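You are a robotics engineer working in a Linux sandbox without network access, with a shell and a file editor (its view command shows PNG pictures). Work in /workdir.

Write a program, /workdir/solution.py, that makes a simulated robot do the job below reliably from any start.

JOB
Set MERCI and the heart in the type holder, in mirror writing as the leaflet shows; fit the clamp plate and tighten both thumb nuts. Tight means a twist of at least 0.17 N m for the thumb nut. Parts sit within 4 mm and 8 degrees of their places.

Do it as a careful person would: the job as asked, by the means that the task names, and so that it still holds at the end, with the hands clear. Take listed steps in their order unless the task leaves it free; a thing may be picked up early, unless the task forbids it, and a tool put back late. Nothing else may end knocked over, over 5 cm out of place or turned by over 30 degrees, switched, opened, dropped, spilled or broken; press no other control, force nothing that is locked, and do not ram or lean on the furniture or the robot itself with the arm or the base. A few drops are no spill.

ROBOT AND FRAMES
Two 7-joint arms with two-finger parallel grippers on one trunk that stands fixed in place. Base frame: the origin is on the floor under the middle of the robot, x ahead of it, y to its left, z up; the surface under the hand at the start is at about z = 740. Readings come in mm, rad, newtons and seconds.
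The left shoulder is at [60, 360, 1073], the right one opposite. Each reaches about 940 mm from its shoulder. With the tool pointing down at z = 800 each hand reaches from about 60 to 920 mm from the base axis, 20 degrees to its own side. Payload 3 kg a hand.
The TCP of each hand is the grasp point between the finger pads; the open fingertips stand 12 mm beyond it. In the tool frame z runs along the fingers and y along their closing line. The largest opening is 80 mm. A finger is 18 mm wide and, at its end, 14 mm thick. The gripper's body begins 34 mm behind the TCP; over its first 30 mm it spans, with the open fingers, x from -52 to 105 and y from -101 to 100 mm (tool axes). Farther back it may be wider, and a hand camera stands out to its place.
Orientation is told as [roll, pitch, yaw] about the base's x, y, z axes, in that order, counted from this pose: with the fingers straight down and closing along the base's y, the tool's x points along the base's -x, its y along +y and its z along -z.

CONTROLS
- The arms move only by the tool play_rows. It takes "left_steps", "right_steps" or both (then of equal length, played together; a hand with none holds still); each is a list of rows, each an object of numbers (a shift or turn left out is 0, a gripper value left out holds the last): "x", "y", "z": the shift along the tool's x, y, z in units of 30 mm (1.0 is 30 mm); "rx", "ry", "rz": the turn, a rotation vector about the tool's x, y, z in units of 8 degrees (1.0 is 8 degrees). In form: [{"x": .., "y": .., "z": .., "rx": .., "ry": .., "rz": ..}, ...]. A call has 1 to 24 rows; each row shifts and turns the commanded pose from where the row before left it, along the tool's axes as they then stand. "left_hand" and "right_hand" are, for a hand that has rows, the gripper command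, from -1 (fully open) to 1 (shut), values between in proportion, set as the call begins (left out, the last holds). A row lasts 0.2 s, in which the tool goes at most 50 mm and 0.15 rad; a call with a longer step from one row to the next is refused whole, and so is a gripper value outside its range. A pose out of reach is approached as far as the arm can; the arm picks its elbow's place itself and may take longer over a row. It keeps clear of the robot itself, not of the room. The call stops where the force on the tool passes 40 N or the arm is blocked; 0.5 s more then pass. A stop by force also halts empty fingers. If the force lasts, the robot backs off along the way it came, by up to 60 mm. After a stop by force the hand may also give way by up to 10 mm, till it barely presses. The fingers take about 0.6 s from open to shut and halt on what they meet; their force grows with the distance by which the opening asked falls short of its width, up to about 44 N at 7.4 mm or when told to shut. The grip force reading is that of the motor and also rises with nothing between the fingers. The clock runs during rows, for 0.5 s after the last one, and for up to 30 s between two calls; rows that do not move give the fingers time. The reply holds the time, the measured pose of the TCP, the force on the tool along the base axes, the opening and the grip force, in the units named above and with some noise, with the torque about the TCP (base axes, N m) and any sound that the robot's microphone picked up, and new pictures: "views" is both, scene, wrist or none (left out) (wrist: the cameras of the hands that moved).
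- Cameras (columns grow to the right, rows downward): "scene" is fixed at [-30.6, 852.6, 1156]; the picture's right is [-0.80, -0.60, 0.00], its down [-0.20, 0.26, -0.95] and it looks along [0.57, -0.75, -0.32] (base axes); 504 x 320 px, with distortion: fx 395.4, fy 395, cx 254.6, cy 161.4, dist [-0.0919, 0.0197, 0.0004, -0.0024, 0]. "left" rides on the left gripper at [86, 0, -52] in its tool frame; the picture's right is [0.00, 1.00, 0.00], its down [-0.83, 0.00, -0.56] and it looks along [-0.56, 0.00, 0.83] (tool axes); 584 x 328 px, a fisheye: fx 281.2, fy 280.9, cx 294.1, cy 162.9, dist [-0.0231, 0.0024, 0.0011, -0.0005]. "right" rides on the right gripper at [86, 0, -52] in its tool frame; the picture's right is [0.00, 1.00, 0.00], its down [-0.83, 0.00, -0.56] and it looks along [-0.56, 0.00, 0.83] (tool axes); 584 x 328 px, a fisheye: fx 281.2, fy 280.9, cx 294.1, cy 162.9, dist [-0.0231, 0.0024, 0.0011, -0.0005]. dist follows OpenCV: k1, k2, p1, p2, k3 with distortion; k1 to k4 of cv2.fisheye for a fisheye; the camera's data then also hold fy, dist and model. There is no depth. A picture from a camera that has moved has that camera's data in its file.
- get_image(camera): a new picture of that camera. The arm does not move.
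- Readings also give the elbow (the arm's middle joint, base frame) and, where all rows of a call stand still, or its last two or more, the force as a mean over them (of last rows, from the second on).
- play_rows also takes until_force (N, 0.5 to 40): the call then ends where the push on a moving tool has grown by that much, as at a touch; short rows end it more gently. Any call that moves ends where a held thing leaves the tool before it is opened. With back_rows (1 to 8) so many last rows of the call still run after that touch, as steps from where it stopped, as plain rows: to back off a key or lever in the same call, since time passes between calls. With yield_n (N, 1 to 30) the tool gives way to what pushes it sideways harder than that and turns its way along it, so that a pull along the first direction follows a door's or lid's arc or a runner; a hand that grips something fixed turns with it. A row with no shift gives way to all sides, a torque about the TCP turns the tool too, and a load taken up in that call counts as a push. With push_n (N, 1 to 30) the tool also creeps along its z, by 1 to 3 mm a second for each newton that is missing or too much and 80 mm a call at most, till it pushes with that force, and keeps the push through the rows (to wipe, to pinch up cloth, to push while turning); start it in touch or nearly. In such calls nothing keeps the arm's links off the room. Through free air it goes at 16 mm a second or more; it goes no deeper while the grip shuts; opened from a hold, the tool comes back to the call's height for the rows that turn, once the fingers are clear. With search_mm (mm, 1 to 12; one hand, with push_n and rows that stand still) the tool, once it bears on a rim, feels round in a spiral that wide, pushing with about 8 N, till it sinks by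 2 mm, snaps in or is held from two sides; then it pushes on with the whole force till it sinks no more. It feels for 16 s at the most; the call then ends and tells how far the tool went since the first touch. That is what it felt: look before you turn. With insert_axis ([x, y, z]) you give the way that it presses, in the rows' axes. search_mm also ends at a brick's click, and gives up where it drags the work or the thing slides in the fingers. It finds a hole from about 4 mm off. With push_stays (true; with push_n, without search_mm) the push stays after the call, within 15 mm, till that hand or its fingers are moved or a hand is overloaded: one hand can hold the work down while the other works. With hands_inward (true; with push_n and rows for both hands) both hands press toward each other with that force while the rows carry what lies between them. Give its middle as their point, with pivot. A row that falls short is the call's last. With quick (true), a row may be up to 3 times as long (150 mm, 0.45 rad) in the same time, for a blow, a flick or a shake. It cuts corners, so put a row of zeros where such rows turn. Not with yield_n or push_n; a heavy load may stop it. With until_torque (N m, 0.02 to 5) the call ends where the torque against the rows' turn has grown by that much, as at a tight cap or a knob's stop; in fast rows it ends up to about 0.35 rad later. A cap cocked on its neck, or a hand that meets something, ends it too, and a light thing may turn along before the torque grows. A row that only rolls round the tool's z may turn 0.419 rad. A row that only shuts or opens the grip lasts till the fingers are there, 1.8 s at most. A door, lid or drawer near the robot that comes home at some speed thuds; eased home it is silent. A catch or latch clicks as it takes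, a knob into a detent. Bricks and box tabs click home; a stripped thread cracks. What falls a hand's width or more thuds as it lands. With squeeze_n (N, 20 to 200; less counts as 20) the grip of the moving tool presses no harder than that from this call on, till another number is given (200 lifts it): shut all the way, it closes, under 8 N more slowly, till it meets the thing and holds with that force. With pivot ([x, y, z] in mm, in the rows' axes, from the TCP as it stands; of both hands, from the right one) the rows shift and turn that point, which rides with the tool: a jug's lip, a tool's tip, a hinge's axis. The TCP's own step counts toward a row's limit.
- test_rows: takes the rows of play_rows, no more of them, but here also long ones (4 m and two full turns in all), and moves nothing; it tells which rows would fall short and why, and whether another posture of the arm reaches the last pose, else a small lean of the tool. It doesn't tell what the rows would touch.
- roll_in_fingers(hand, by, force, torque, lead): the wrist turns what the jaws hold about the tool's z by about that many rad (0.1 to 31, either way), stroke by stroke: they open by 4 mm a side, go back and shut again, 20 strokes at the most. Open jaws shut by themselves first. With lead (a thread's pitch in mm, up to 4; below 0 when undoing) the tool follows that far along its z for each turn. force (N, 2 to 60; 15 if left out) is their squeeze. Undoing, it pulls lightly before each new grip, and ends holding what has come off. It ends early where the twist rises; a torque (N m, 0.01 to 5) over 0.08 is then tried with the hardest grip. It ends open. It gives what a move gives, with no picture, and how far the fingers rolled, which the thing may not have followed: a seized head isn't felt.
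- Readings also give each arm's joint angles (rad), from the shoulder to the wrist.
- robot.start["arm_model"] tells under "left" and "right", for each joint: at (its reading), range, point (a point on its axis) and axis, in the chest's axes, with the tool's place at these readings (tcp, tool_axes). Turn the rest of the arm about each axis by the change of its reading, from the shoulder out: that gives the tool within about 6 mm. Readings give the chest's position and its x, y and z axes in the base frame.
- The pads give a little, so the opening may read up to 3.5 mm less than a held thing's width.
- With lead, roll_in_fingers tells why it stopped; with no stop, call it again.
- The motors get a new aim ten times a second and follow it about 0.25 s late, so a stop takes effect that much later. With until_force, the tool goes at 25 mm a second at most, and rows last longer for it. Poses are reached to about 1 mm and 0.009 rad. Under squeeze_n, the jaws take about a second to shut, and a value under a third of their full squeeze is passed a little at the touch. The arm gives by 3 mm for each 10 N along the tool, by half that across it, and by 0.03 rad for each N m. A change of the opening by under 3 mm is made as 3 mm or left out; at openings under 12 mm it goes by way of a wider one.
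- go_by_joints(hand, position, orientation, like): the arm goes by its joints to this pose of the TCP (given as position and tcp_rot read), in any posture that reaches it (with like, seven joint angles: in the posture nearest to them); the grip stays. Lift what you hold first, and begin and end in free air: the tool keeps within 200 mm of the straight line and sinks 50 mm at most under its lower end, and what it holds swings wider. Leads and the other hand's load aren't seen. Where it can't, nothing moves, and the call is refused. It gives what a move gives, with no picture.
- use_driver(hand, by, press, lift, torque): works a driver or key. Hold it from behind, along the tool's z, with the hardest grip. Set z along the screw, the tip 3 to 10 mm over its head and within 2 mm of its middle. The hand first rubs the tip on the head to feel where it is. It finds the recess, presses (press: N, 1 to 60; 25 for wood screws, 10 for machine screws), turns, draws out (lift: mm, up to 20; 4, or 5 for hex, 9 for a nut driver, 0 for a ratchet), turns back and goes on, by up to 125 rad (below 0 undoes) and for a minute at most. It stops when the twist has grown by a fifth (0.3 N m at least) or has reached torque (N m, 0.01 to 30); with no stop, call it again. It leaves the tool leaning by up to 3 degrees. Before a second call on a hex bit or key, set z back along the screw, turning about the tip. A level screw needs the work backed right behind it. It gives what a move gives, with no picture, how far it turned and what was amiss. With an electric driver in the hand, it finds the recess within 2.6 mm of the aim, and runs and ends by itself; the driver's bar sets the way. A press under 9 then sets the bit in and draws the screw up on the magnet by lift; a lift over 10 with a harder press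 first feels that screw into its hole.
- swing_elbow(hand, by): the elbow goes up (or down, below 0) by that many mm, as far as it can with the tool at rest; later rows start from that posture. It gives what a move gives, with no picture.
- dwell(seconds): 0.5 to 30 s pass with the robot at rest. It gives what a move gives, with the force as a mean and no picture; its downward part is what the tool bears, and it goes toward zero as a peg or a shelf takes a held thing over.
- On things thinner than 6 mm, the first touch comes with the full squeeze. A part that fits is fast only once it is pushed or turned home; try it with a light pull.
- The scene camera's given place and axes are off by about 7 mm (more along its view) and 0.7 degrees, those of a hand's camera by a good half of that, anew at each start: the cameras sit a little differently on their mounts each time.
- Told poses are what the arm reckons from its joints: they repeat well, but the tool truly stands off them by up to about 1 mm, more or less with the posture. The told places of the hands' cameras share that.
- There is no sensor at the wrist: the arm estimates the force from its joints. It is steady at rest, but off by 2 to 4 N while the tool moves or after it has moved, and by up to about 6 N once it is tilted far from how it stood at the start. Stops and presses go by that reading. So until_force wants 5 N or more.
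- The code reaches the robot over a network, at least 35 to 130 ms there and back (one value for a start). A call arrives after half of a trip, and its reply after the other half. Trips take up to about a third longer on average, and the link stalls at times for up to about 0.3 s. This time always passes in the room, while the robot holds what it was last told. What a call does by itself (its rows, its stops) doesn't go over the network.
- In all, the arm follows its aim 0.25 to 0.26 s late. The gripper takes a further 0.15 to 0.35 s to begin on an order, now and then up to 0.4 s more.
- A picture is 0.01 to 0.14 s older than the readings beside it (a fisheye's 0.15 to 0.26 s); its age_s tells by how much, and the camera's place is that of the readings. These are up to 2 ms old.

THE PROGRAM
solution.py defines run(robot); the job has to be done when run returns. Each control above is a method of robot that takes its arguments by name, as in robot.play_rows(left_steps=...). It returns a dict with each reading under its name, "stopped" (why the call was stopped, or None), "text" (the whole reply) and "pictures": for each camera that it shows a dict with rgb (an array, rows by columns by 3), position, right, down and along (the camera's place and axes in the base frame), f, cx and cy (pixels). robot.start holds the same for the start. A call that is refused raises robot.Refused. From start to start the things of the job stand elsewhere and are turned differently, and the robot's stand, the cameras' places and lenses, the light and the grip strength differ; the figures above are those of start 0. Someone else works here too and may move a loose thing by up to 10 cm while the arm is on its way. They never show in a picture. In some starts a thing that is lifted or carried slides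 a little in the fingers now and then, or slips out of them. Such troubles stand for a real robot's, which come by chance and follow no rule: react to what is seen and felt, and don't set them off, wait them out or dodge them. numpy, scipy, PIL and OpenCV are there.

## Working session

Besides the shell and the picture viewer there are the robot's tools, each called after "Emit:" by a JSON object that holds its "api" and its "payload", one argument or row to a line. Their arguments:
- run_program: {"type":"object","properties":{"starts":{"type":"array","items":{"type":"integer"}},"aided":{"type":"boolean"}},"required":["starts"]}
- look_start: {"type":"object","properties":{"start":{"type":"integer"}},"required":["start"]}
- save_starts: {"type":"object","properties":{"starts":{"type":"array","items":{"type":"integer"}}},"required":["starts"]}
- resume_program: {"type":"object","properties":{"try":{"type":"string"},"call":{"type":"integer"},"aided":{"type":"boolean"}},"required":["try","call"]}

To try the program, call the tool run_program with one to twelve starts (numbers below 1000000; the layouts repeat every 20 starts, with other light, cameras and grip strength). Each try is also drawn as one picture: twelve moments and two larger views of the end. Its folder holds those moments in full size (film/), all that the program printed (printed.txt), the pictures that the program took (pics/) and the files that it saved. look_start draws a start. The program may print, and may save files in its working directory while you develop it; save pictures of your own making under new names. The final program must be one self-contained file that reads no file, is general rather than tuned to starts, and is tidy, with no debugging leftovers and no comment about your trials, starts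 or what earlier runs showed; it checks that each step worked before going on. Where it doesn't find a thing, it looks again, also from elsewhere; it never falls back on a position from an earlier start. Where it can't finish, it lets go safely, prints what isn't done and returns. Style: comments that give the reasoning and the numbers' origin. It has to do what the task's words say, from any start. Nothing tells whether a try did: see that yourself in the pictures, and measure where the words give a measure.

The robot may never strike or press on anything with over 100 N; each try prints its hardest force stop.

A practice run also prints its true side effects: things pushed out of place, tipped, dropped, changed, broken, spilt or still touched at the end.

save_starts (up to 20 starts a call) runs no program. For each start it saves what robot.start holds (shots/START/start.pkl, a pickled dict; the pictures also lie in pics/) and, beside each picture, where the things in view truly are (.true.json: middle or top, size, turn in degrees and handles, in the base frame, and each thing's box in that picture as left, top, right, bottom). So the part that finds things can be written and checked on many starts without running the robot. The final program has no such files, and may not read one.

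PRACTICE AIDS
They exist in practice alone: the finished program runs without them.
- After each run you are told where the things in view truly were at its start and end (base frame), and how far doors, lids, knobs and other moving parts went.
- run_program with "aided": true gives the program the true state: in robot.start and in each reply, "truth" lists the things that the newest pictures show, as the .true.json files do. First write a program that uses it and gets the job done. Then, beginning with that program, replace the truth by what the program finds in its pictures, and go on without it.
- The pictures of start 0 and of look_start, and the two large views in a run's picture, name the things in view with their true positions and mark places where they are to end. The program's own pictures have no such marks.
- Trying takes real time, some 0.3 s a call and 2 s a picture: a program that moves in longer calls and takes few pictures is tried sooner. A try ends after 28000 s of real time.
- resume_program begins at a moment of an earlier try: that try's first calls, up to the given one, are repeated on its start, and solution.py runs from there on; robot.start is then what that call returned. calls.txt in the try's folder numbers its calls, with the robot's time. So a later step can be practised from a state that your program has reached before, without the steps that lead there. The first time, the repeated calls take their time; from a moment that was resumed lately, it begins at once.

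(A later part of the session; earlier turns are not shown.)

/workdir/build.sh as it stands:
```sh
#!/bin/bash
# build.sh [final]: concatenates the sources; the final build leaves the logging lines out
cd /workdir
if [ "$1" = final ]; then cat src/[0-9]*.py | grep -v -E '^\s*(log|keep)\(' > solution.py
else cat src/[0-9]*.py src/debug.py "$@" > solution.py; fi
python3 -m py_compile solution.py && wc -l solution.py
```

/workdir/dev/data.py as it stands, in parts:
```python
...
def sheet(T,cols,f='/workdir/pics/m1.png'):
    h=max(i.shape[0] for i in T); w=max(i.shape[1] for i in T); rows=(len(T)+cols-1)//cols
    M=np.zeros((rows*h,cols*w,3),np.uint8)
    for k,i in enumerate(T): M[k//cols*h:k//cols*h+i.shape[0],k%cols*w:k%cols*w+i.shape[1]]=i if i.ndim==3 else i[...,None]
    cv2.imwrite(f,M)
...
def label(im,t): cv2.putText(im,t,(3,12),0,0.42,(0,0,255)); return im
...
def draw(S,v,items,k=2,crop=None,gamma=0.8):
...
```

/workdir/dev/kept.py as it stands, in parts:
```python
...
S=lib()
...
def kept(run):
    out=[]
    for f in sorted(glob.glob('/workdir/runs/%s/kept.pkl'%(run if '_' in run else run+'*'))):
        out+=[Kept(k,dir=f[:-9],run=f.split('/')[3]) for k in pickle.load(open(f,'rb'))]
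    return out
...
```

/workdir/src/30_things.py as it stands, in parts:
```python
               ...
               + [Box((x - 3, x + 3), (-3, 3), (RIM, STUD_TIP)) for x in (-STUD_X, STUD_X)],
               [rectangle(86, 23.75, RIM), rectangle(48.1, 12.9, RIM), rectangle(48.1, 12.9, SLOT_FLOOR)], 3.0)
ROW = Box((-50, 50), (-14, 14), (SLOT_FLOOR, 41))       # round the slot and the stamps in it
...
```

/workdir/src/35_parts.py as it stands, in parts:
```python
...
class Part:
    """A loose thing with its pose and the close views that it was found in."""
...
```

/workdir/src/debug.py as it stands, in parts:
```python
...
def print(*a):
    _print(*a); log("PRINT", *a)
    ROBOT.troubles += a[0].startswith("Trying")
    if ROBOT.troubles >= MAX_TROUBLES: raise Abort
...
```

```bash
cd /workdir && sed -i 's/, rectangle(48.1, 12.9, SLOT_FLOOR)\], 3.0)/], 3.0)/' src/30_things.py && sed -i 's/^DROP_RATE, MAX_DROPS, DROP_SEED = .*/DROP_RATE, MAX_DROPS, DROP_SEED = 0.5, 6, 2/; s/^STOP_AT = .*/STOP_AT = None/; s/^MAX_REAL = .*/MAX_REAL = 4500/; s/^MAX_TROUBLES = .*/MAX_TROUBLES = 16/' src/debug.py && ./build.sh && rm -rf runs/00*
```

```text
2043 solution.py
```

Emit:
{"api": "run_program", "payload": {
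  "starts": [23,25,28,35,39,24,29,31],
  "aided": true
}}

```text
start 23: the program ran to its end; ended at 1622 s after 897 calls; force stops 0; side effects: none; picture: runs/026_start23/film.png
truly, at the start (base frame, mm): type holder middle [477.0, -137.0, 757.0], turned -95.0 degrees; heart stamp middle [259.0, 64.0, 754.0], turned 110.0 degrees; letter i stamp middle [492.0, 74.0, 754.0], turned 69.0 degrees; letter c stamp middle [498.0, 34.0, 754.0], turned 109.0 degrees; letter r stamp middle [420.0, 146.0, 760.0], turned 124.0 degrees; letter e stamp middle [414.0, 263.0, 754.0], turned 143.0 degrees; letter m stamp middle [525.0, 153.0, 754.0], turned 59.0 degrees; clamp plate middle [443.0, -375.0, 756.0], turned -62.0 degrees; thumb nut middle [353.0, -39.0, 746.0], turned 102.0 degrees; thumb nut middle [289.0, -84.0, 746.0], turned -166.0 degrees; leaflet middle [688.0, -85.0, 873.0], turned -94.0 degrees; clamp rest middle [416.0, -389.0, 747.0], turned -62.0 degrees; letter l stamp middle [423.0, 84.0, 760.0], turned -90.0 degrees; letter a stamp middle [360.0, 135.0, 760.0], turned -90.0 degrees; type board middle [391.0, 110.0, 743.0], turned -90.0 degrees; twine reel middle [810.0, 250.0, 770.0], turned -20.0 degrees
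truly, at the end (base frame, mm): type holder middle [477.0, -139.0, 757.0], turned -94.0 degrees; heart stamp middle [259.0, 64.0, 754.0], turned 110.0 degrees; letter i stamp middle [492.0, 74.0, 755.0], turned 66.0 degrees; letter c stamp middle [498.0, 32.0, 755.0], turned 108.0 degrees; letter r stamp middle [420.0, 146.0, 760.0], turned 124.0 degrees; letter e stamp middle [433.0, -153.0, 767.0], turned -96.0 degrees; letter m stamp middle [424.0, -172.0, 766.0], turned -95.0 degrees; clamp plate middle [443.0, -375.0, 756.0], turned -62.0 degrees; thumb nut middle [353.0, -39.0, 746.0], turned 102.0 degrees; thumb nut middle [289.0, -84.0, 746.0], turned -166.0 degrees; small bead middle [378.0, -683.0, 754.0], turned -90.0 degrees; small bead middle [378.0, -629.0, 754.0], turned -90.0 degrees; end knob middle [378.0, -737.0, 755.0], turned -90.0 degrees; small flower middle [317.0, 575.0, 758.0], turned -90.0 degrees; small bead middle [432.0, -683.0, 754.0], turned -90.0 degrees; cracked bead middle [432.0, -737.0, 757.0], turned -90.0 degrees
Trying to set the stamp M: the left arm did not get where it was sent (injected drop).
Trying to set the stamp E: the right arm did not get where it was sent (injected drop).
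Trying to set the stamp E: the left arm did not get where it was sent (stopped in row 4 (left hand): the held thing left the tool; the commanded pose is now the measured one).
Trying to set the stamp E: the E is not where it was.
Trying to set the stamp E: the E was not found.
Trying to set the stamp E: not all stamps and nuts were found.
Trying to set the stamp E: the left arm did not get where it was sent (injected drop).
Trying to set the stamp E: not all stamps and nuts were found.
Trying to set the stamp E: not all stamps and nuts were found.
Not done: set the stamp E; set the stamp R; set the stamp C; set the stamp I; set the stamp heart; fit the clamp plate; put thumb nut 1 on its stud; put thumb nut 2 on its stud; tighten thumb nut 1; tighten thumb nut 2.

start 25: the program ran to its end; ended at 4018 s after 1644 calls; force stops 0; side effects: none; picture: runs/026_start25/film.png
truly, at the start (base frame, mm): type holder middle [637.0, -139.0, 757.0], turned -3.0 degrees; heart stamp middle [603.0, 193.0, 760.0], turned -64.0 degrees; letter i stamp middle [618.0, 245.0, 754.0], turned 142.0 degrees; letter c stamp middle [790.0, 149.0, 754.0], turned 145.0 degrees; letter r stamp middle [511.0, -88.0, 754.0], turned 77.0 degrees; letter e stamp middle [654.0, 3.0, 757.0], turned -107.0 degrees; letter m stamp middle [480.0, 188.0, 754.0], turned -56.0 degrees; clamp plate middle [706.0, -389.0, 756.0], turned -105.0 degrees; thumb nut middle [544.0, -260.0, 746.0], turned 38.0 degrees; thumb nut middle [621.0, -450.0, 751.0], turned -80.0 degrees; letter a stamp middle [551.0, 114.0, 760.0], turned -91.0 degrees; small flower middle [584.0, 426.0, 758.0], turned -22.0 degrees; small flower middle [518.0, 393.0, 758.0], turned -56.0 degrees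; letter l stamp middle [613.0, 62.0, 760.0], turned -91.0 degrees; type board middle [582.0, 88.0, 743.0], turned -91.0 degrees; small peg board middle [550.0, 460.0, 750.0], turned -90.0 degrees
truly, at the end (base frame, mm): type holder middle [640.0, -148.0, 757.0], turned 0.0 degrees; heart stamp middle [603.0, -198.0, 766.0], turned 1.0 degrees; letter i stamp middle [620.0, -198.0, 766.0], turned -180.0 degrees; letter c stamp middle [633.0, -198.0, 766.0], turned 0.0 degrees; letter r stamp middle [648.0, -198.0, 766.0], turned 0.0 degrees; letter e stamp middle [661.0, -198.0, 766.0], turned 1.0 degrees; letter m stamp middle [677.0, -198.0, 766.0], turned 1.0 degrees; clamp plate middle [641.0, -198.0, 762.0], turned -179.0 degrees; thumb nut middle [572.0, -199.0, 771.0], turned 179.0 degrees; thumb nut middle [708.0, -198.0, 770.0], turned -175.0 degrees; clamp rest middle [677.0, -382.0, 747.0], turned -105.0 degrees; letter l stamp middle [613.0, 62.0, 760.0], turned -91.0 degrees; type board middle [582.0, 88.0, 743.0], turned -91.0 degrees; leaflet middle [879.0, -120.0, 873.0], turned -90.0 degrees; letter a stamp middle [551.0, 114.0, 760.0], turned -91.0 degrees; small flower middle [517.0, 525.0, 758.0], turned -90.0 degrees
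Trying to set the stamp E: the right arm did not get where it was sent (injected drop).
Trying to set the stamp E: the right arm did not get where it was sent (stopped in row 10 (right hand): the held thing left the tool; the commanded pose is now the measured one).
Trying to set the stamp E: the right arm did not get where it was sent (injected drop).
Trying to set the stamp E: the right arm did not get where it was sent (injected drop).
Trying to set the stamp I: the left arm did not get where it was sent (stopped in row 7 (left hand): the held thing left the tool; the commanded pose is now the measured one).
Trying to set the stamp I: the right arm did not get where it was sent (injected drop).
Trying to set the stamp heart: the right arm did not get where it was sent (injected drop).
Trying to put thumb nut 1 on its stud: the right arm did not get where it was sent (injected drop).
Trying to put thumb nut 2 on its stud: the right arm did not get where it was sent (stopped in row 4 (right hand): the held thing left the tool; the commanded pose is now the measured one).
Trying to tighten thumb nut 2: a nut did not become tight.
Trying to tighten thumb nut 2: a nut did not become tight.
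ABORTED

start 28: the program ran to its end; ended at 1516 s after 673 calls; force stops 0; side effects: none; picture: runs/026_start28/film.png
truly, at the start (base frame, mm): type holder middle [486.0, -122.0, 757.0], turned 78.0 degrees; heart stamp middle [407.0, 131.0, 754.0], turned -68.0 degrees; letter i stamp middle [461.0, 128.0, 754.0], turned 86.0 degrees; letter c stamp middle [659.0, 61.0, 754.0], turned -33.0 degrees; letter r stamp middle [632.0, -44.0, 754.0], turned -152.0 degrees; letter e stamp middle [430.0, 181.0, 754.0], turned -5.0 degrees; letter m stamp middle [664.0, 122.0, 754.0], turned -103.0 degrees; clamp plate middle [650.0, -347.0, 756.0], turned -87.0 degrees; thumb nut middle [505.0, -297.0, 746.0], turned 173.0 degrees; thumb nut middle [572.0, -419.0, 751.0], turned 106.0 degrees; letter l stamp middle [586.0, 109.0, 760.0], turned -90.0 degrees; letter a stamp middle [524.0, 161.0, 760.0], turned -90.0 degrees; type board middle [555.0, 135.0, 743.0], turned -90.0 degrees; clamp rest middle [620.0, -348.0, 747.0], turned -87.0 degrees; leaflet middle [847.0, -67.0, 873.0], turned -102.0 degrees; twine reel middle [960.0, 250.0, 770.0], turned -20.0 degrees
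truly, at the end (base frame, mm): type holder middle [489.0, -118.0, 757.0], turned 78.0 degrees; heart stamp middle [530.0, -164.0, 766.0], turned 77.0 degrees; letter i stamp middle [534.0, -147.0, 766.0], turned 78.0 degrees; letter c stamp middle [536.0, -134.0, 766.0], turned 78.0 degrees; letter r stamp middle [540.0, -120.0, 766.0], turned 77.0 degrees; letter e stamp middle [543.0, -107.0, 766.0], turned 77.0 degrees; letter m stamp middle [546.0, -91.0, 766.0], turned 78.0 degrees; clamp plate middle [538.0, -128.0, 762.0], turned -103.0 degrees; thumb nut middle [552.0, -62.0, 770.0], turned 75.0 degrees; thumb nut middle [523.0, -195.0, 770.0], turned 92.0 degrees; small flower middle [467.0, 575.0, 758.0], turned -90.0 degrees; small bead middle [528.0, -683.0, 754.0], turned -90.0 degrees; small bead middle [528.0, -629.0, 754.0], turned -90.0 degrees; small flower middle [467.0, 509.0, 758.0], turned -73.0 degrees; end knob middle [528.0, -737.0, 755.0], turned -90.0 degrees; new bead middle [528.0, -791.0, 757.0], turned -90.0 degrees
Trying to set the stamp C: the C is not where it was.
Trying to set the stamp C: the left arm did not get where it was sent (injected drop).
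Trying to set the stamp C: the right arm did not get where it was sent (injected drop).
Done: the type is set and clamped.

start 35: the program ran to its end; ended at 2098 s after 974 calls; force stops 1, the hardest at 40 N; side effects: none; picture: runs/026_start35/film.png
truly, at the start (base frame, mm): type holder middle [480.0, -15.0, 757.0], turned -90.0 degrees; heart stamp middle [333.0, 37.0, 754.0], turned 22.0 degrees; letter i stamp middle [264.0, 292.0, 754.0], turned -47.0 degrees; letter c stamp middle [373.0, 98.0, 754.0], turned -77.0 degrees; letter r stamp middle [303.0, 250.0, 754.0], turned -121.0 degrees; letter e stamp middle [502.0, 242.0, 754.0], turned -31.0 degrees; letter m stamp middle [562.0, 178.0, 754.0], turned 40.0 degrees; clamp plate middle [468.0, -276.0, 756.0], turned -82.0 degrees; thumb nut middle [489.0, -146.0, 746.0], turned 96.0 degrees; thumb nut middle [294.0, -206.0, 746.0], turned -53.0 degrees; leaflet middle [688.0, -77.0, 873.0], turned -87.0 degrees; letter l stamp middle [436.0, 209.0, 760.0], turned -90.0 degrees; letter a stamp middle [374.0, 261.0, 760.0], turned -90.0 degrees; type board middle [405.0, 235.0, 743.0], turned -90.0 degrees; clamp rest middle [438.0, -280.0, 747.0], turned -82.0 degrees; small flower middle [317.0, 543.0, 758.0], turned -56.0 degrees
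truly, at the end (base frame, mm): type holder middle [474.0, -26.0, 757.0], turned -91.0 degrees; heart stamp middle [425.0, 10.0, 766.0], turned -91.0 degrees; letter i stamp middle [424.0, -6.0, 766.0], turned -91.0 degrees; letter c stamp middle [424.0, -20.0, 766.0], turned -91.0 degrees; letter r stamp middle [424.0, -34.0, 766.0], turned -91.0 degrees; letter e stamp middle [424.0, -48.0, 766.0], turned -91.0 degrees; letter m stamp middle [424.0, -63.0, 766.0], turned -91.0 degrees; clamp plate middle [424.0, -26.0, 762.0], turned -91.0 degrees; thumb nut middle [423.0, -94.0, 770.0], turned -2.0 degrees; thumb nut middle [424.0, 42.0, 770.0], turned -40.0 degrees; small flower middle [317.0, 675.0, 758.0], turned -90.0 degrees; new bead middle [378.0, -691.0, 757.0], turned -90.0 degrees; small flower middle [384.0, 642.0, 758.0], turned -39.0 degrees; end knob middle [378.0, -637.0, 755.0], turned -90.0 degrees; small flower middle [317.0, 609.0, 758.0], turned -73.0 degrees; keychain bar middle [415.0, -820.0, 814.0], turned -90.0 degrees
Trying to set the stamp M: the left arm did not get where it was sent (injected drop).
Trying to set the stamp M: the right arm did not get where it was sent (injected drop).
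Trying to set the stamp M: the right arm did not get where it was sent (injected drop).
Trying to set the stamp E: the left arm did not get where it was sent (injected drop).
Trying to set the stamp E: the right arm did not get where it was sent (injected drop).
Trying to set the stamp R: the right arm did not get where it was sent (injected drop).
Trying to tighten thumb nut 1: the fingers met something on their way to a nut.
Done: the type is set and clamped.

start 39: the program ran to its end; ended at 1966 s after 908 calls; force stops 0; side effects: none; picture: runs/026_start39/film.png
truly, at the start (base frame, mm): type holder middle [483.0, 58.0, 757.0], turned 89.0 degrees; heart stamp middle [400.0, 311.0, 754.0], turned 46.0 degrees; letter i stamp middle [378.0, 176.0, 754.0], turned -158.0 degrees; letter c stamp middle [383.0, 231.0, 754.0], turned 2.0 degrees; letter r stamp middle [360.0, 67.0, 754.0], turned -106.0 degrees; letter e stamp middle [712.0, 242.0, 754.0], turned -43.0 degrees; letter m stamp middle [504.0, 355.0, 760.0], turned 160.0 degrees; clamp plate middle [575.0, -212.0, 756.0], turned -90.0 degrees; thumb nut middle [632.0, 21.0, 746.0], turned -150.0 degrees; thumb nut middle [354.0, -98.0, 746.0], turned -36.0 degrees; letter a stamp middle [464.0, 310.0, 760.0], turned -91.0 degrees; clamp rest middle [545.0, -212.0, 747.0], turned -90.0 degrees; letter l stamp middle [525.0, 256.0, 760.0], turned -91.0 degrees; type board middle [494.0, 283.0, 743.0], turned -91.0 degrees; small flower middle [418.0, 593.0, 758.0], turned -56.0 degrees; small flower middle [484.0, 626.0, 758.0], turned -22.0 degrees
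truly, at the end (base frame, mm): type holder middle [484.0, 60.0, 757.0], turned 90.0 degrees; heart stamp middle [535.0, 24.0, 766.0], turned 90.0 degrees; letter i stamp middle [535.0, 40.0, 766.0], turned -91.0 degrees; letter c stamp middle [534.0, 53.0, 766.0], turned 89.0 degrees; letter r stamp middle [534.0, 68.0, 766.0], turned 89.0 degrees; letter e stamp middle [535.0, 81.0, 766.0], turned 89.0 degrees; letter m stamp middle [535.0, 97.0, 766.0], turned 89.0 degrees; clamp plate middle [534.0, 60.0, 762.0], turned -91.0 degrees; thumb nut middle [535.0, 127.0, 770.0], turned 85.0 degrees; thumb nut middle [534.0, -9.0, 770.0], turned -45.0 degrees; small flower middle [418.0, 659.0, 758.0], turned -73.0 degrees; small flower middle [417.0, 725.0, 758.0], turned -90.0 degrees; small flower middle [418.0, 593.0, 758.0], turned -56.0 degrees; keychain bar middle [515.0, -770.0, 814.0], turned -90.0 degrees; new bead middle [478.0, -641.0, 757.0], turned -90.0 degrees; small flower middle [484.0, 692.0, 758.0], turned -39.0 degrees
Trying to set the stamp M: the left arm did not get where it was sent (injected drop).
Trying to set the stamp R: the left arm did not get where it was sent (injected drop).
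Trying to set the stamp R: the right arm did not get where it was sent (injected drop).
Trying to set the stamp R: the left arm did not get where it was sent (injected drop).
Trying to set the stamp R: the right arm did not get where it was sent (injected drop).
Trying to set the stamp R: the right arm did not get where it was sent (injected drop).
Done: the type is set and clamped.

start 24: the program ran to its end; ended at 2091 s after 1181 calls; force stops 0; side effects: none; picture: runs/026_start24/film.png
truly, at the start (base frame, mm): type holder middle [463.0, 32.0, 757.0], turned -92.0 degrees; heart stamp middle [563.0, 159.0, 754.0], turned -125.0 degrees; letter i stamp middle [338.0, 53.0, 754.0], turned -115.0 degrees; letter c stamp middle [325.0, 255.0, 754.0], turned 89.0 degrees; letter r stamp middle [319.0, 191.0, 754.0], turned 171.0 degrees; letter e stamp middle [340.0, 10.0, 754.0], turned 136.0 degrees; letter m stamp middle [357.0, 432.0, 754.0], turned -18.0 degrees; clamp plate middle [386.0, -217.0, 756.0], turned -92.0 degrees; thumb nut middle [301.0, -133.0, 751.0], turned -47.0 degrees; thumb nut middle [495.0, -157.0, 746.0], turned -166.0 degrees; letter a stamp middle [424.0, 311.0, 760.0], turned -90.0 degrees; letter l stamp middle [486.0, 259.0, 760.0], turned -90.0 degrees; type board middle [455.0, 285.0, 743.0], turned -90.0 degrees; clamp rest middle [356.0, -217.0, 747.0], turned -92.0 degrees; small flower middle [367.0, 593.0, 758.0], turned -56.0 degrees; small flower middle [434.0, 627.0, 758.0], turned -22.0 degrees
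truly, at the end (base frame, mm): type holder middle [463.0, 27.0, 757.0], turned -93.0 degrees; heart stamp middle [415.0, 65.0, 766.0], turned -93.0 degrees; letter i stamp middle [414.0, 49.0, 766.0], turned -93.0 degrees; letter c stamp middle [413.0, 36.0, 766.0], turned -93.0 degrees; letter r stamp middle [413.0, 21.0, 766.0], turned -93.0 degrees; letter e stamp middle [412.0, 8.0, 766.0], turned -93.0 degrees; letter m stamp middle [410.0, -8.0, 766.0], turned -93.0 degrees; clamp plate middle [413.0, 30.0, 762.0], turned -93.0 degrees; thumb nut middle [168.0, 58.0, 52.0], turned -40.0 degrees; thumb nut middle [409.0, -38.0, 776.0], turned -164.0 degrees; small flower middle [434.0, 627.0, 758.0], turned -22.0 degrees; small flower middle [434.0, 692.0, 758.0], turned -39.0 degrees; small peg board middle [400.0, 660.0, 750.0], turned -90.0 degrees; small flower middle [367.0, 659.0, 758.0], turned -73.0 degrees; small flower middle [367.0, 593.0, 758.0], turned -56.0 degrees; small flower middle [367.0, 725.0, 758.0], turned -90.0 degrees
Trying to set the stamp E: the left arm did not get where it was sent (stopped in row 4 (left hand): the held thing left the tool; the commanded pose is now the measured one).
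Trying to set the stamp C: the right arm did not get where it was sent (injected drop).
Trying to set the stamp C: the right arm did not get where it was sent (injected drop).
Trying to fit the clamp plate: the right arm did not get where it was sent (injected drop).
Trying to fit the clamp plate: something is in the way where the plate was to go.
Trying to fit the clamp plate: something is in the way where the plate was to go.
Trying to fit the clamp plate: the left arm did not get where it was sent (injected drop).
Trying to fit the clamp plate: the left arm did not get where it was sent (stopped in row 2 (left hand): the held thing left the tool; the commanded pose is now the measured one).
Trying to fit the clamp plate: the left arm did not get where it was sent (injected drop).
Trying to put thumb nut 1 on its stud: the right arm did not get where it was sent (injected drop).
Trying to put thumb nut 2 on its stud: the right arm did not get where it was sent (stopped in row 11 (right hand): the held thing left the tool; the commanded pose is now the measured one).
Trying to put thumb nut 2 on its stud: the left arm did not get where it was sent (stopped in row 4 (left hand): the held thing left the tool; the commanded pose is now the measured one).
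Trying to put thumb nut 2 on its stud: not all stamps and nuts were found.
Trying to put thumb nut 2 on its stud: not all stamps and nuts were found.
Trying to put thumb nut 2 on its stud: not all stamps and nuts were found.
Trying to put thumb nut 2 on its stud: not all stamps and nuts were found.
ABORTED

start 29: the program ran to its end; ended at 1420 s after 830 calls; force stops 0; side effects: none; picture: runs/026_start29/film.png
truly, at the start (base frame, mm): type holder middle [485.0, 63.0, 757.0], turned -176.0 degrees; heart stamp middle [614.0, 191.0, 754.0], turned -3.0 degrees; letter i stamp middle [375.0, 267.0, 754.0], turned 3.0 degrees; letter c stamp middle [532.0, 284.0, 760.0], turned -146.0 degrees; letter r stamp middle [379.0, 396.0, 754.0], turned -149.0 degrees; letter e stamp middle [455.0, 415.0, 760.0], turned -77.0 degrees; letter m stamp middle [597.0, 413.0, 754.0], turned -75.0 degrees; clamp plate middle [525.0, -137.0, 756.0], turned -93.0 degrees; thumb nut middle [405.0, -282.0, 746.0], turned -103.0 degrees; thumb nut middle [623.0, -168.0, 746.0], turned -172.0 degrees; leaflet middle [773.0, 147.0, 873.0], turned -94.0 degrees; letter a stamp middle [467.0, 366.0, 760.0], turned -88.0 degrees; letter l stamp middle [530.0, 316.0, 760.0], turned -88.0 degrees; type board middle [498.0, 341.0, 743.0], turned -88.0 degrees; clamp rest middle [495.0, -136.0, 747.0], turned -93.0 degrees; small flower middle [417.0, 643.0, 758.0], turned -56.0 degrees
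truly, at the end (base frame, mm): type holder middle [482.0, 62.0, 757.0], turned -175.0 degrees; heart stamp middle [514.0, 116.0, 766.0], turned -175.0 degrees; letter i stamp middle [497.0, 114.0, 766.0], turned 5.0 degrees; letter c stamp middle [484.0, 113.0, 766.0], turned -175.0 degrees; letter r stamp middle [469.0, 111.0, 766.0], turned -175.0 degrees; letter e stamp middle [456.0, 111.0, 766.0], turned -175.0 degrees; letter m stamp middle [440.0, 109.0, 766.0], turned -175.0 degrees; clamp plate middle [478.0, 113.0, 762.0], turned -175.0 degrees; thumb nut middle [407.0, 143.0, 752.0], turned -176.0 degrees; thumb nut middle [416.0, 119.0, 775.0], turned -50.0 degrees; small flower middle [417.0, 643.0, 758.0], turned -56.0 degrees; small flower middle [417.0, 709.0, 758.0], turned -73.0 degrees; keychain bar middle [515.0, -720.0, 814.0], turned -90.0 degrees; small flower middle [417.0, 775.0, 758.0], turned -90.0 degrees; small flower middle [484.0, 677.0, 758.0], turned -22.0 degrees; small peg board middle [450.0, 710.0, 750.0], turned -90.0 degrees
Trying to set the stamp M: the left arm did not get where it was sent (injected drop).
Trying to set the stamp R: the left arm did not get where it was sent (injected drop).
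Trying to put thumb nut 1 on its stud: the right arm did not get where it was sent (injected drop).
Trying to put thumb nut 1 on its stud: the right arm did not get where it was sent (injected drop).
Trying to put thumb nut 1 on its stud: the right arm did not get where it was sent (injected drop).
Trying to put thumb nut 1 on its stud: the left arm did not get where it was sent (injected drop).
Trying to put thumb nut 1 on its stud: not all stamps and nuts were found.
Trying to put thumb nut 1 on its stud: not all stamps and nuts were found.
Trying to put thumb nut 1 on its stud: no hand can get a close look at a thing.
Trying to put thumb nut 1 on its stud: not all stamps and nuts were found.
Not done: put thumb nut 1 on its stud; put thumb nut 2 on its stud; tighten thumb nut 1; tighten thumb nut 2.

start 31: the program ran to its end; ended at 2073 s after 1033 calls; force stops 0; side effects: none; picture: runs/026_start31/film.png
truly, at the start (base frame, mm): type holder middle [559.0, 84.0, 757.0], turned 12.0 degrees; heart stamp middle [387.0, 122.0, 754.0], turned -39.0 degrees; letter i stamp middle [360.0, -11.0, 754.0], turned -54.0 degrees; letter c stamp middle [584.0, 335.0, 754.0], turned 89.0 degrees; letter r stamp middle [386.0, 320.0, 754.0], turned 37.0 degrees; letter e stamp middle [467.0, 281.0, 760.0], turned 172.0 degrees; letter m stamp middle [641.0, 408.0, 754.0], turned 166.0 degrees; clamp plate middle [593.0, -164.0, 756.0], turned -86.0 degrees; thumb nut middle [412.0, -42.0, 746.0], turned 142.0 degrees; thumb nut middle [552.0, -266.0, 750.0], turned 90.0 degrees; letter a stamp middle [455.0, 331.0, 760.0], turned -87.0 degrees; letter l stamp middle [520.0, 282.0, 760.0], turned -87.0 degrees; type board middle [488.0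, 306.0, 743.0], turned -87.0 degrees; small flower middle [418.0, 643.0, 758.0], turned -56.0 degrees; small flower middle [484.0, 676.0, 758.0], turned -22.0 degrees; clamp rest middle [563.0, -167.0, 747.0], turned -86.0 degrees
truly, at the end (base frame, mm): type holder middle [563.0, 88.0, 757.0], turned 11.0 degrees; heart stamp middle [538.0, 31.0, 766.0], turned 11.0 degrees; letter i stamp middle [553.0, 34.0, 766.0], turned 11.0 degrees; letter c stamp middle [566.0, 37.0, 766.0], turned 10.0 degrees; letter r stamp middle [581.0, 39.0, 766.0], turned 10.0 degrees; letter e stamp middle [594.0, 42.0, 766.0], turned 10.0 degrees; letter m stamp middle [610.0, 45.0, 766.0], turned 10.0 degrees; clamp plate middle [573.0, 38.0, 762.0], turned -170.0 degrees; thumb nut middle [639.0, 50.0, 770.0], turned 39.0 degrees; thumb nut middle [506.0, 25.0, 770.0], turned 51.0 degrees; keychain bar middle [515.0, -720.0, 814.0], turned -90.0 degrees; small flower middle [484.0, 676.0, 758.0], turned -22.0 degrees; small peg board middle [450.0, 710.0, 750.0], turned -90.0 degrees; small flower middle [484.0, 742.0, 758.0], turned -39.0 degrees; new bead middle [478.0, -591.0, 757.0], turned -90.0 degrees; end knob middle [478.0, -537.0, 755.0], turned -90.0 degrees
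Trying to set the stamp E: the left arm did not get where it was sent (injected drop).
Trying to set the stamp E: the E has slid in the fingers.
Trying to set the stamp R: the left arm did not get where it was sent (injected drop).
Trying to set the stamp C: the left arm did not get where it was sent (injected drop).
Trying to set the stamp C: the R is not where it was.
Trying to set the stamp C: the E is not where it was.
Trying to set the stamp C: the right arm did not get where it was sent (injected drop).
Trying to put thumb nut 1 on its stud: the right arm did not get where it was sent (injected drop).
Trying to put thumb nut 2 on its stud: the right arm did not get where it was sent (injected drop).
Done: the type is set and clamped.
```

```bash
cd /workdir; grep -n -E 'STEP (put|tighten)|PRINT|INJECTED DROP nut|in place nut|examine.* nut|plan nut' runs/026_start25/log.txt | tail -52 | cut -c1-175; grep ' roll ' runs/026_start25/log.txt | awk '{$1="";$2=""; print}' | cut -c1-250 | sed -n '1,2p;22,26p;45,52p;100,102p'
```

```text
233: 689  1120 STEP put thumb nut 2 on its stud
234: 689  1120 plan nut {'fine': True} right [543.7 -259.8 753.5 -35.2 0.0 0.0] [567.7 -187.0 784.5 -23.2 0.0 0.0] [0.0 0.0 13.5]
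240: 699  1135 PRINT Trying to put thumb nut 2 on its stud: the right arm did not get where it was sent (stopped in row 4 (right hand): the held thing left the tool; the comma
249: 733  1180 in place nut 1 0.83 0.00 [-0.3 -0.0 5.1 0.0 -0.0 -0.0]
250: 733  1180 in place nut 2 0.21 0.00 [0.1 0.0 1.2 0.0 0.0 -0.0]
251: 740  1196 examine [565.0 -242.0 750.0] nut True 0.89 0.88 [567.0 -242.6 745.5] 18.49 0.00
252: 740  1196 STEP put thumb nut 2 on its stud
253: 740  1196 plan nut {'fine': True} left [567.7 -244.5 754.5 -71.5 -10.0 0.0] [570.0 -187.1 785.5 -3.1 -10.0 0.0] [2.0 0.0 14.5]
263: 757  1239 in place nut 2 0.81 0.00 [0.0 -0.3 -0.6 0.0 0.0 0.0]
264: 757  1239 STEP tighten thumb nut 1
266: 763  1251 in place nut 1 0.76 0.00 [0.0 0.2 5.0 0.0 0.0 -0.0]
283: 812  1416 in place nut 1 0.74 0.00 [-0.0 0.1 2.3 0.0 0.0 0.0]
285: 814  1417 in place nut 1 0.73 0.00 [-0.0 0.2 2.2 0.0 0.0 0.0]
302: 863  1583 in place nut 1 0.69 0.00 [-0.0 0.1 0.0 0.0 0.0 0.0]
304: 865  1585 in place nut 1 0.68 0.00 [-0.1 0.1 0.0 0.0 0.0 -0.0]
314: 890  1672 in place nut 1 0.70 0.00 [0.0 -0.0 -0.3 0.0 0.0 0.0]
315: 890  1672 STEP tighten thumb nut 2
317: 892  1674 in place nut 2 0.79 0.00 [-0.0 0.1 0.0 0.0 0.0 -0.0]
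334: 941  1840 in place nut 2 0.77 0.00 [0.0 0.1 0.3 0.0 0.0 -0.0]
336: 943  1841 in place nut 2 0.75 0.00 [0.1 0.2 0.4 0.0 0.0 0.0]
353: 992  2006 in place nut 2 0.75 0.00 [0.1 0.2 0.0 0.0 -0.0 -0.0]
355: 994  2008 in place nut 2 0.75 0.00 [-0.0 0.1 -0.2 0.0 -0.0 -0.0]
372:1043  2174 in place nut 2 0.76 0.00 [0.0 0.2 0.2 0.0 0.0 0.0]
374:1045  2175 in place nut 2 0.78 0.00 [-0.0 0.2 0.1 0.0 0.0 0.0]
391:1094  2342 in place nut 2 0.79 0.00 [0.1 0.1 0.6 0.0 0.0 0.0]
393:1096  2343 in place nut 2 0.72 0.00 [0.1 0.1 0.5 0.0 0.0 0.0]
410:1145  2509 in place nut 2 0.78 0.00 [0.1 -0.1 1.0 -0.0 0.0 -0.0]
412:1147  2511 in place nut 2 0.73 0.00 [0.1 -0.0 0.8 -0.0 0.0 0.0]
429:1196  2677 in place nut 2 0.71 0.00 [0.1 0.3 0.4 0.0 0.0 -0.0]
430:1196  2677 PRINT Trying to tighten thumb nut 2: a nut did not become tight.
439:1229  2720 in place nut 1 0.82 0.00 [-0.2 0.1 -1.2 0.0 0.0 0.0]
440:1229  2720 in place nut 2 0.79 0.00 [-0.4 0.6 0.6 0.0 -0.0 -0.0]
441:1229  2720 STEP tighten thumb nut 2
443:1232  2726 in place nut 2 0.76 0.00 [0.1 0.4 0.3 0.0 0.0 0.0]
460:1281  2892 in place nut 2 0.74 0.00 [0.1 0.2 0.6 0.0 0.0 -0.0]
462:1283  2894 in place nut 2 0.81 0.00 [0.0 0.0 0.5 0.0 0.0 0.0]
479:1332  3060 in place nut 2 0.77 0.00 [-0.0 0.2 0.0 0.0 0.0 -0.0]
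481:1334  3062 in place nut 2 0.77 0.00 [-0.0 0.2 0.2 0.0 0.0 0.0]
498:1383  3227 in place nut 2 0.71 0.00 [0.1 0.4 0.3 0.0 0.0 0.0]
500:1385  3229 in place nut 2 0.72 0.00 [0.0 0.1 -0.3 0.0 0.0 0.0]
517:1434  3396 in place nut 2 0.70 0.00 [0.0 0.1 -0.2 0.0 -0.0 0.0]
519:1436  3397 in place nut 2 0.72 0.00 [0.1 0.4 0.3 0.0 0.0 0.0]
536:1485  3563 in place nut 2 0.76 0.00 [0.1 0.5 0.4 0.0 0.0 0.0]
538:1487  3564 in place nut 2 0.75 0.00 [0.1 0.1 -0.1 0.0 0.0 0.0]
555:1536  3730 in place nut 2 0.75 0.00 [0.1 0.3 -0.0 0.0 0.0 0.0]
556:1536  3730 PRINT Trying to tighten thumb nut 2: a nut did not become tight.
565:1569  3774 in place nut 1 0.78 0.00 [-0.1 0.0 -0.6 0.0 -0.0 -0.0]
566:1569  3774 in place nut 2 0.81 0.00 [-0.5 0.3 0.1 -0.0 -0.0 -0.0]
567:1569  3774 STEP tighten thumb nut 2
569:1572  3781 in place nut 2 0.75 0.00 [0.0 0.3 0.3 0.0 0.0 -0.0]
586:1621  3947 in place nut 2 0.69 0.00 [0.1 0.3 0.5 0.0 0.0 0.0]
588:1623  3948 in place nut 2 0.75 0.00 [0.1 0.3 0.5 0.0 0.0 0.0]
  roll None [-0.5 -0.8 0.9 -31.3 -0.1 0.1] 37.40 ['strokes: 2']
  roll None [-0.7 -0.2 -0.2 -30.8 0.4 -0.0] 38.00 ['strokes: 2']
  roll None [-0.2 -0.6 -0.6 -31.0 -0.0 0.2] 37.80 ['strokes: 2']
  roll None [-0.6 -0.0 0.2 -30.9 -0.1 -0.0] 36.30 ['strokes: 2']
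  roll None [-0.2 -0.8 0.4 -31.2 0.2 0.1] 38.00 ['strokes: 2']
  roll None [-0.1 -0.9 -0.7 -30.9 -0.1 -0.1] 38.20 ['strokes: 2']
  roll None [0.1 -1.3 0.6 -31.4 -0.2 0.1] 37.30 ['strokes: 2']
  roll None [-0.3 -0.1 -0.2 -30.8 0.2 0.1] 36.30 ['strokes: 2']
  roll None [-0.4 -0.4 0.0 -31.1 -0.0 -0.1] 38.00 ['strokes: 2']
  roll None [-0.0 -0.1 -0.5 -30.9 -0.0 -0.0] 38.10 ['strokes: 2']
  roll None [-0.2 -0.5 0.6 -31.0 -0.1 -0.0] 37.50 ['strokes: 2']
  roll None [-0.4 0.2 -0.9 -31.1 -0.1 -0.2] 37.40 ['strokes: 2']
  roll None [0.2 0.3 -0.1 -30.9 -0.1 0.2] 38.10 ['strokes: 2']
  roll None [0.3 0.0 -0.1 -31.0 0.2 -0.2] 38.00 ['strokes: 2']
  roll None [-0.8 0.4 0.2 -30.9 -0.0 0.2] 36.30 ['strokes: 2']
  roll None [0.3 0.3 -0.8 -31.0 0.1 -0.1] 38.10 ['strokes: 2']
  roll None [-0.4 0.1 0.1 -30.9 -0.4 -0.0] 38.00 ['strokes: 2']
  roll None [0.2 0.0 0.1 -31.0 0.2 0.1] 36.30 ['strokes: 2']
```

```bash
cd /workdir && sed -n '220,263p' runs/026_start25/log.txt | grep -v 'in place [MERCIh]' | cut -c1-215; grep -h -E 'in place nut' runs/02[456]_*/log.txt | awk '{print $9}' | sort -n | uniq -c | head -3; cat > dev/t44.py <<'EOF'
from kept import *
for run in ('026','025'):
  for k in kept(run):
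    if k['tag'] in('hold','place') and k['kind']=='nut':
        T=[t for t in k['views'][0]['truth'] or [] if 'nut' in t['name']]
        if not T: continue
        t=min(T,key=lambda t:np.linalg.norm(t['centre']-k['pose'][:3,3]))
        if t['tilt']>20 and np.linalg.norm(t['centre']-k['pose'][:3,3])<15: print(k['run'],k['n'],k['tag'],t)
EOF
cd dev; python3 t44.py | awk 'NR<12 || NR%12==0' | cut -c1-220
```

```text
 650  1060 PRINT Trying to put thumb nut 1 on its stud: the right arm did not get where it was sent (injected drop).
 654  1066 unwind right [339.4 -669.7 1119.8 -20.1 0.0 0.1] [15.6 5.6 -25.0 23.8 3.4 12.5 -7.8]
 685  1110 find holder 0.73 [636.1 -190.8 740.0] -3.17
 685  1110 in place plate 0.76 0.00 [-0.1 -0.3 0.0 -0.0 -0.0 -0.1]
 685  1110 in place nut 1 0.88 0.00 [-0.5 0.2 5.3 0.0 -0.0 -0.0]
 685  1110 in place nut 2 0.20 0.00 [0.2 -0.0 1.2 0.0 0.0 -0.0]
 689  1120 examine [724.0 -194.0 750.0] heart False 0.00 0.74 [698.3 -195.7 763.0] 85.45 56.50
 689  1120 STEP put thumb nut 2 on its stud
 689  1120 plan nut {'fine': True} right [543.7 -259.8 753.5 -35.2 0.0 0.0] [567.7 -187.0 784.5 -23.2 0.0 0.0] [0.0 0.0 13.5]
 692  1125 last look nut True 0.91 0.99 [0.2 0.1 0.0 0.0 0.0 0.0]
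 695  1131 grip 23.30 24.00 [0.1 0.1 -0.4 -0.0 0.1 0.2]
 697  1134 hold nut 0.77 [-0.6 -0.0 0.0 0.0 0.0 0.0] 23.30
 699  1135    stopped: play_rows stopped in row 4 (right hand): the held thing left the tool; the commanded pose is now the measured one
 699  1135 miss stopped in row 4 (right hand): the held thing left the tool; the commanded pose is now the measured one [-0.4 0.2 -0.2 0.1 -0.1 -0.3] [565.5 -216.7 809.1 -23.2 -0.0 0.0] [14.9 23.5 0.9 131.8 -1.4 24.
 699  1135 PRINT Trying to put thumb nut 2 on its stud: the right arm did not get where it was sent (stopped in row 4 (right hand): the held thing left the tool; the commanded pose is now the measured one).
 733  1180 find holder 0.78 [636.4 -190.8 740.0] -3.14
 733  1180 in place plate 0.80 0.00 [0.1 -0.4 0.0 -0.0 -0.0 -0.2]
 733  1180 in place nut 1 0.83 0.00 [-0.3 -0.0 5.1 0.0 -0.0 -0.0]
 733  1180 in place nut 2 0.21 0.00 [0.1 0.0 1.2 0.0 0.0 -0.0]
 740  1196 examine [565.0 -242.0 750.0] nut True 0.89 0.88 [567.0 -242.6 745.5] 18.49 0.00
 740  1196 STEP put thumb nut 2 on its stud
 740  1196 plan nut {'fine': True} left [567.7 -244.5 754.5 -71.5 -10.0 0.0] [570.0 -187.1 785.5 -3.1 -10.0 0.0] [2.0 0.0 14.5]
 743  1202 last look nut True 0.91 0.89 [0.4 -0.1 -0.0 0.0 0.0 0.0]
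 746  1207 grip 23.30 24.00 [0.8 -0.3 1.0 0.0 0.1 -0.1]
 748  1210 hold nut 0.65 [-1.2 -0.1 0.0 0.0 0.0 -0.0] 23.30
 750  1213 hold nut 0.80 [-0.2 0.3 3.9 -0.0 0.0 0.0] 23.00
 750  1213 holder 0.71 [0.6 -0.7 -0.0 -0.0 0.0 -0.0]
 753  1217 press nut 4.00 2.53 [0.9 0.3 2.5] [1.6 0.3 -0.8]
 754  1235 search None ['the left tool went since the first touch: [1.5, -4.8, -0.6]', 'chest position: [-0.3, 0.2, 1073.1]', 'chest axes: [[1.0, 0.0, 0.0002], [0.0, 1.0, -0.0001], [-0.0002, 0.0001, 1.0]]']
 755  1236 press nut 4.00 -7.27 [2.7 -3.6 -7.3] [3.9 -0.1 -0.1]
 757  1239 holder 0.69 [-0.2 0.7 -0.0 0.0 0.0 1.5]
 757  1239 in place nut 2 0.81 0.00 [0.0 -0.3 -0.6 0.0 0.0 0.0]
     20 [-0.0
     12 [-0.1
      9 [-0.2
026_start25 748 hold {'name': 'thumb nut', 'centre': [568.0, -243.0, 796.0], 'size': [25.0, 24.0, 11.0], 'yaw': -37.0, 'tilt': 180, 'foot_top_z': [791.0, 802.0]}
026_start25 750 hold {'name': 'thumb nut', 'centre': [566.0, -217.0, 799.0], 'size': [25.0, 24.0, 11.0], 'yaw': 32.0, 'tilt': 179, 'foot_top_z': [794.0, 805.0]}
026_start25 757 place {'name': 'thumb nut', 'centre': [569.0, -192.0, 770.0], 'size': [25.0, 24.0, 11.0], 'yaw': 33.0, 'tilt': 180, 'foot_top_z': [765.0, 776.0]}
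026_start25 892 place {'name': 'thumb nut', 'centre': [570.0, -191.0, 771.0], 'size': [25.0, 24.0, 11.0], 'yaw': 32.0, 'tilt': 180, 'foot_top_z': [765.0, 777.0]}
026_start25 941 place {'name': 'thumb nut', 'centre': [571.0, -192.0, 771.0], 'size': [25.0, 24.0, 11.0], 'yaw': -180.0, 'tilt': 180, 'foot_top_z': [765.0, 777.0]}
026_start25 943 place {'name': 'thumb nut', 'centre': [571.0, -192.0, 771.0], 'size': [25.0, 24.0, 11.0], 'yaw': -180.0, 'tilt': 180, 'foot_top_z': [765.0, 777.0]}
026_start25 992 place {'name': 'thumb nut', 'centre': [571.0, -192.0, 771.0], 'size': [25.0, 24.0, 11.0], 'yaw': -31.0, 'tilt': 180, 'foot_top_z': [765.0, 777.0]}
026_start25 994 place {'name': 'thumb nut', 'centre': [571.0, -192.0, 771.0], 'size': [25.0, 24.0, 11.0], 'yaw': -31.0, 'tilt': 180, 'foot_top_z': [765.0, 777.0]}
026_start25 1043 place {'name': 'thumb nut', 'centre': [570.0, -193.0, 771.0], 'size': [25.0, 24.0, 11.0], 'yaw': 121.0, 'tilt': 180, 'foot_top_z': [765.0, 777.0]}
026_start25 1045 place {'name': 'thumb nut', 'centre': [570.0, -193.0, 771.0], 'size': [25.0, 24.0, 11.0], 'yaw': 121.0, 'tilt': 180, 'foot_top_z': [765.0, 777.0]}
026_start25 1094 place {'name': 'thumb nut', 'centre': [571.0, -193.0, 771.0], 'size': [25.0, 24.0, 11.0], 'yaw': -84.0, 'tilt': 180, 'foot_top_z': [765.0, 777.0]}
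026_start25 1096 place {'name': 'thumb nut', 'centre': [571.0, -193.0, 771.0], 'size': [25.0, 24.0, 11.0], 'yaw': -84.0, 'tilt': 180, 'foot_top_z': [765.0, 777.0]}
026_start25 1434 place {'name': 'thumb nut', 'centre': [571.0, -196.0, 771.0], 'size': [25.0, 24.0, 11.0], 'yaw': 103.0, 'tilt': 180, 'foot_top_z': [765.0, 777.0]}
```

```bash
cd /workdir/dev && cat > t45.py <<'EOF'
from kept import *
T=[]
K=kept('026_start25')
for k in K:
    if k['kind']=='nut' and k['tag'] in ('examine','last','hold') and k['n'] in (692,697,740,743,748) or k['kind']=='nut' and k['tag']=='examine' and k['n']<120:
        for v in k['V']:
            c=S.Part('nut',k['pose']).centre; h=int(17*281/np.linalg.norm(v.origin-c))
            im=draw(S,v,[],1,(c,h)); im=cv2.resize(im,(256,256),interpolation=cv2.INTER_CUBIC)
            t=min([t for t in v.truth if 'nut' in t['name']],key=lambda t:np.linalg.norm(t['centre']-c))
            T.append(label(im,'%d %s tilt %d'%(v.n,k['tag'],t['tilt'])))
sheet(T[-15:],5)
EOF
python3 t45.py
```

```text
Traceback (most recent call last):
  File "/workdir/dev/t45.py", line 9, in <module>
    t=min([t for t in v.truth if 'nut' in t['name']],key=lambda t:np.linalg.norm(t['centre']-c))
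ValueError: min() iterable argument is empty
```

View /workdir/pics/m1.png

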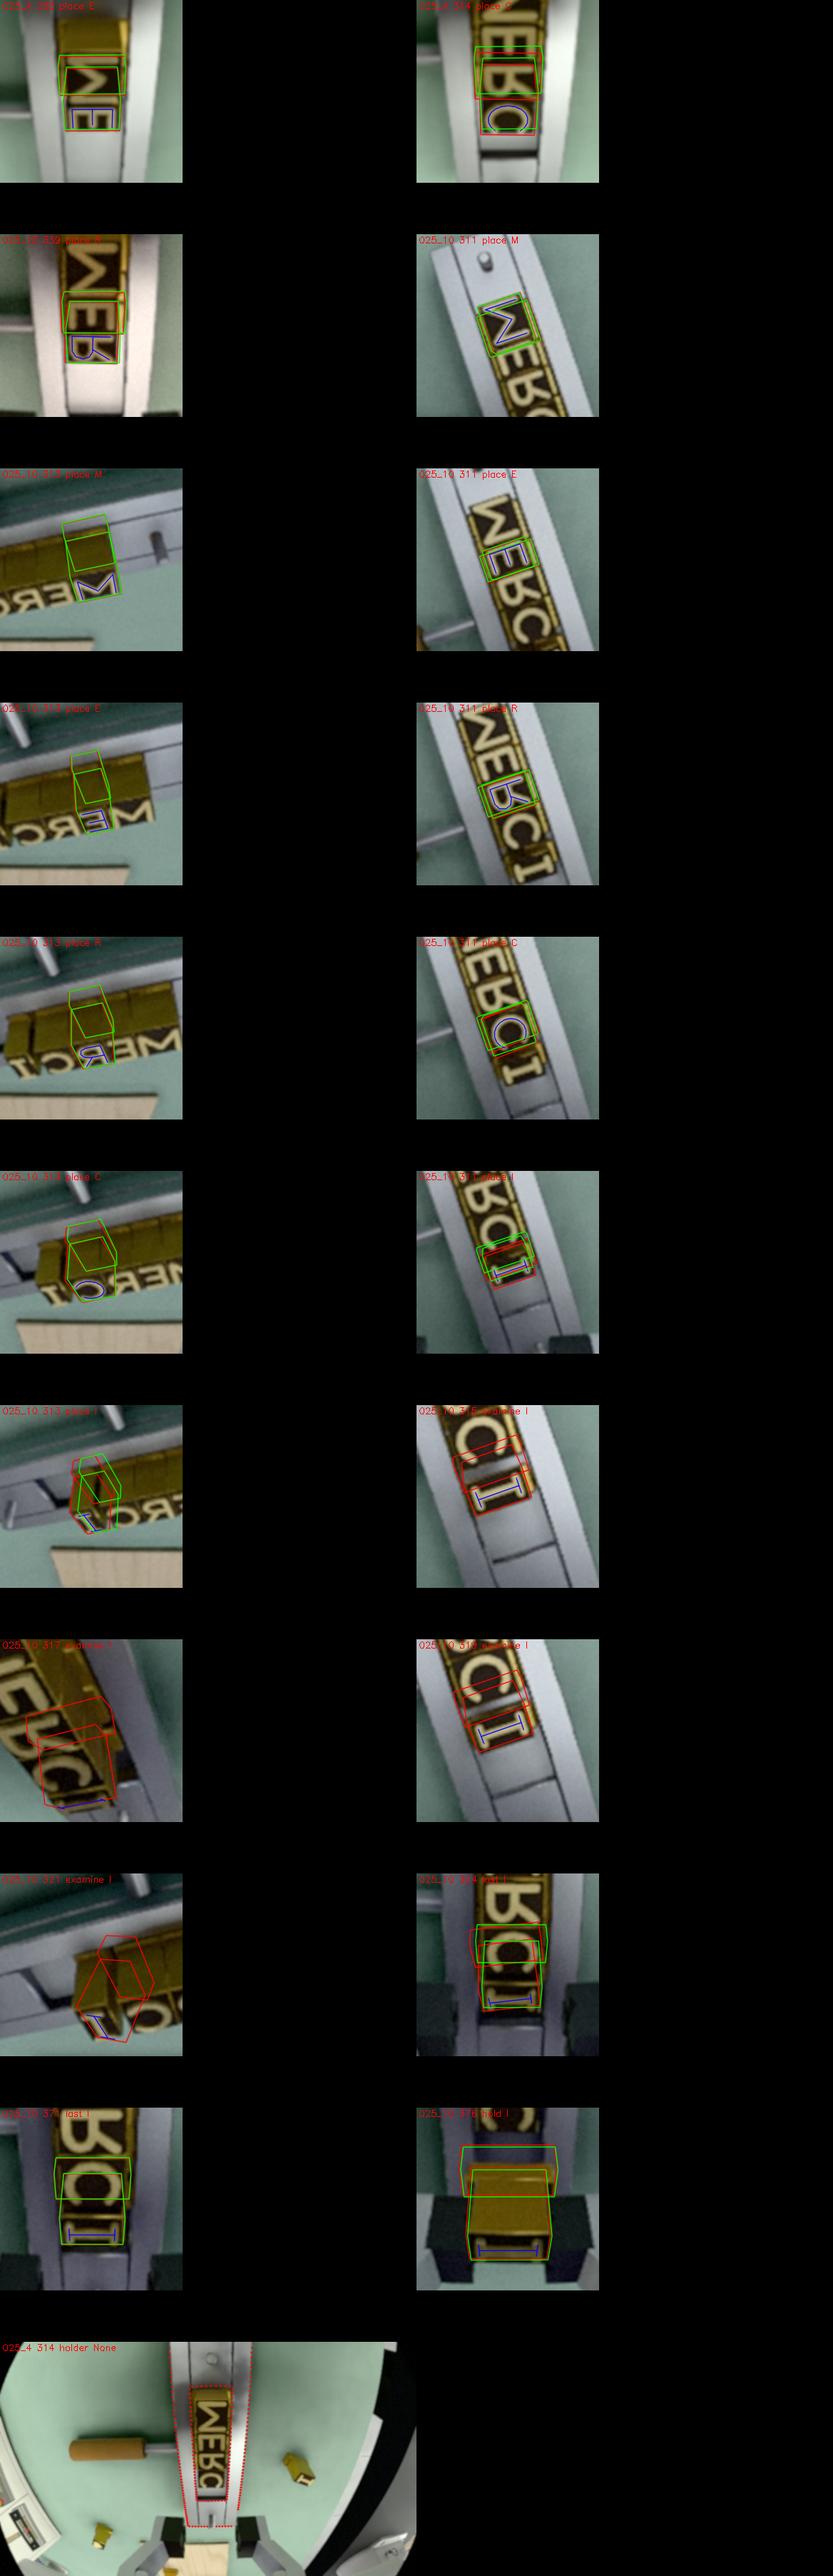

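```bash
cd /workdir/dev && sed -i "s/t=min(\[t for t in v.truth if 'nut' in t\['name'\]\],/t=min([t for t in v.truth if 'nut' in t['name']]+[dict(centre=[0,0,0],tilt=-1)],/" t45.py && rm ../pics/m1.png && python3 t45.py && ls -la ../pics/m1.png
```

```text
-rw-r--r-- 1 agent agent 753933 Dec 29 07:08 ../pics/m1.png
```

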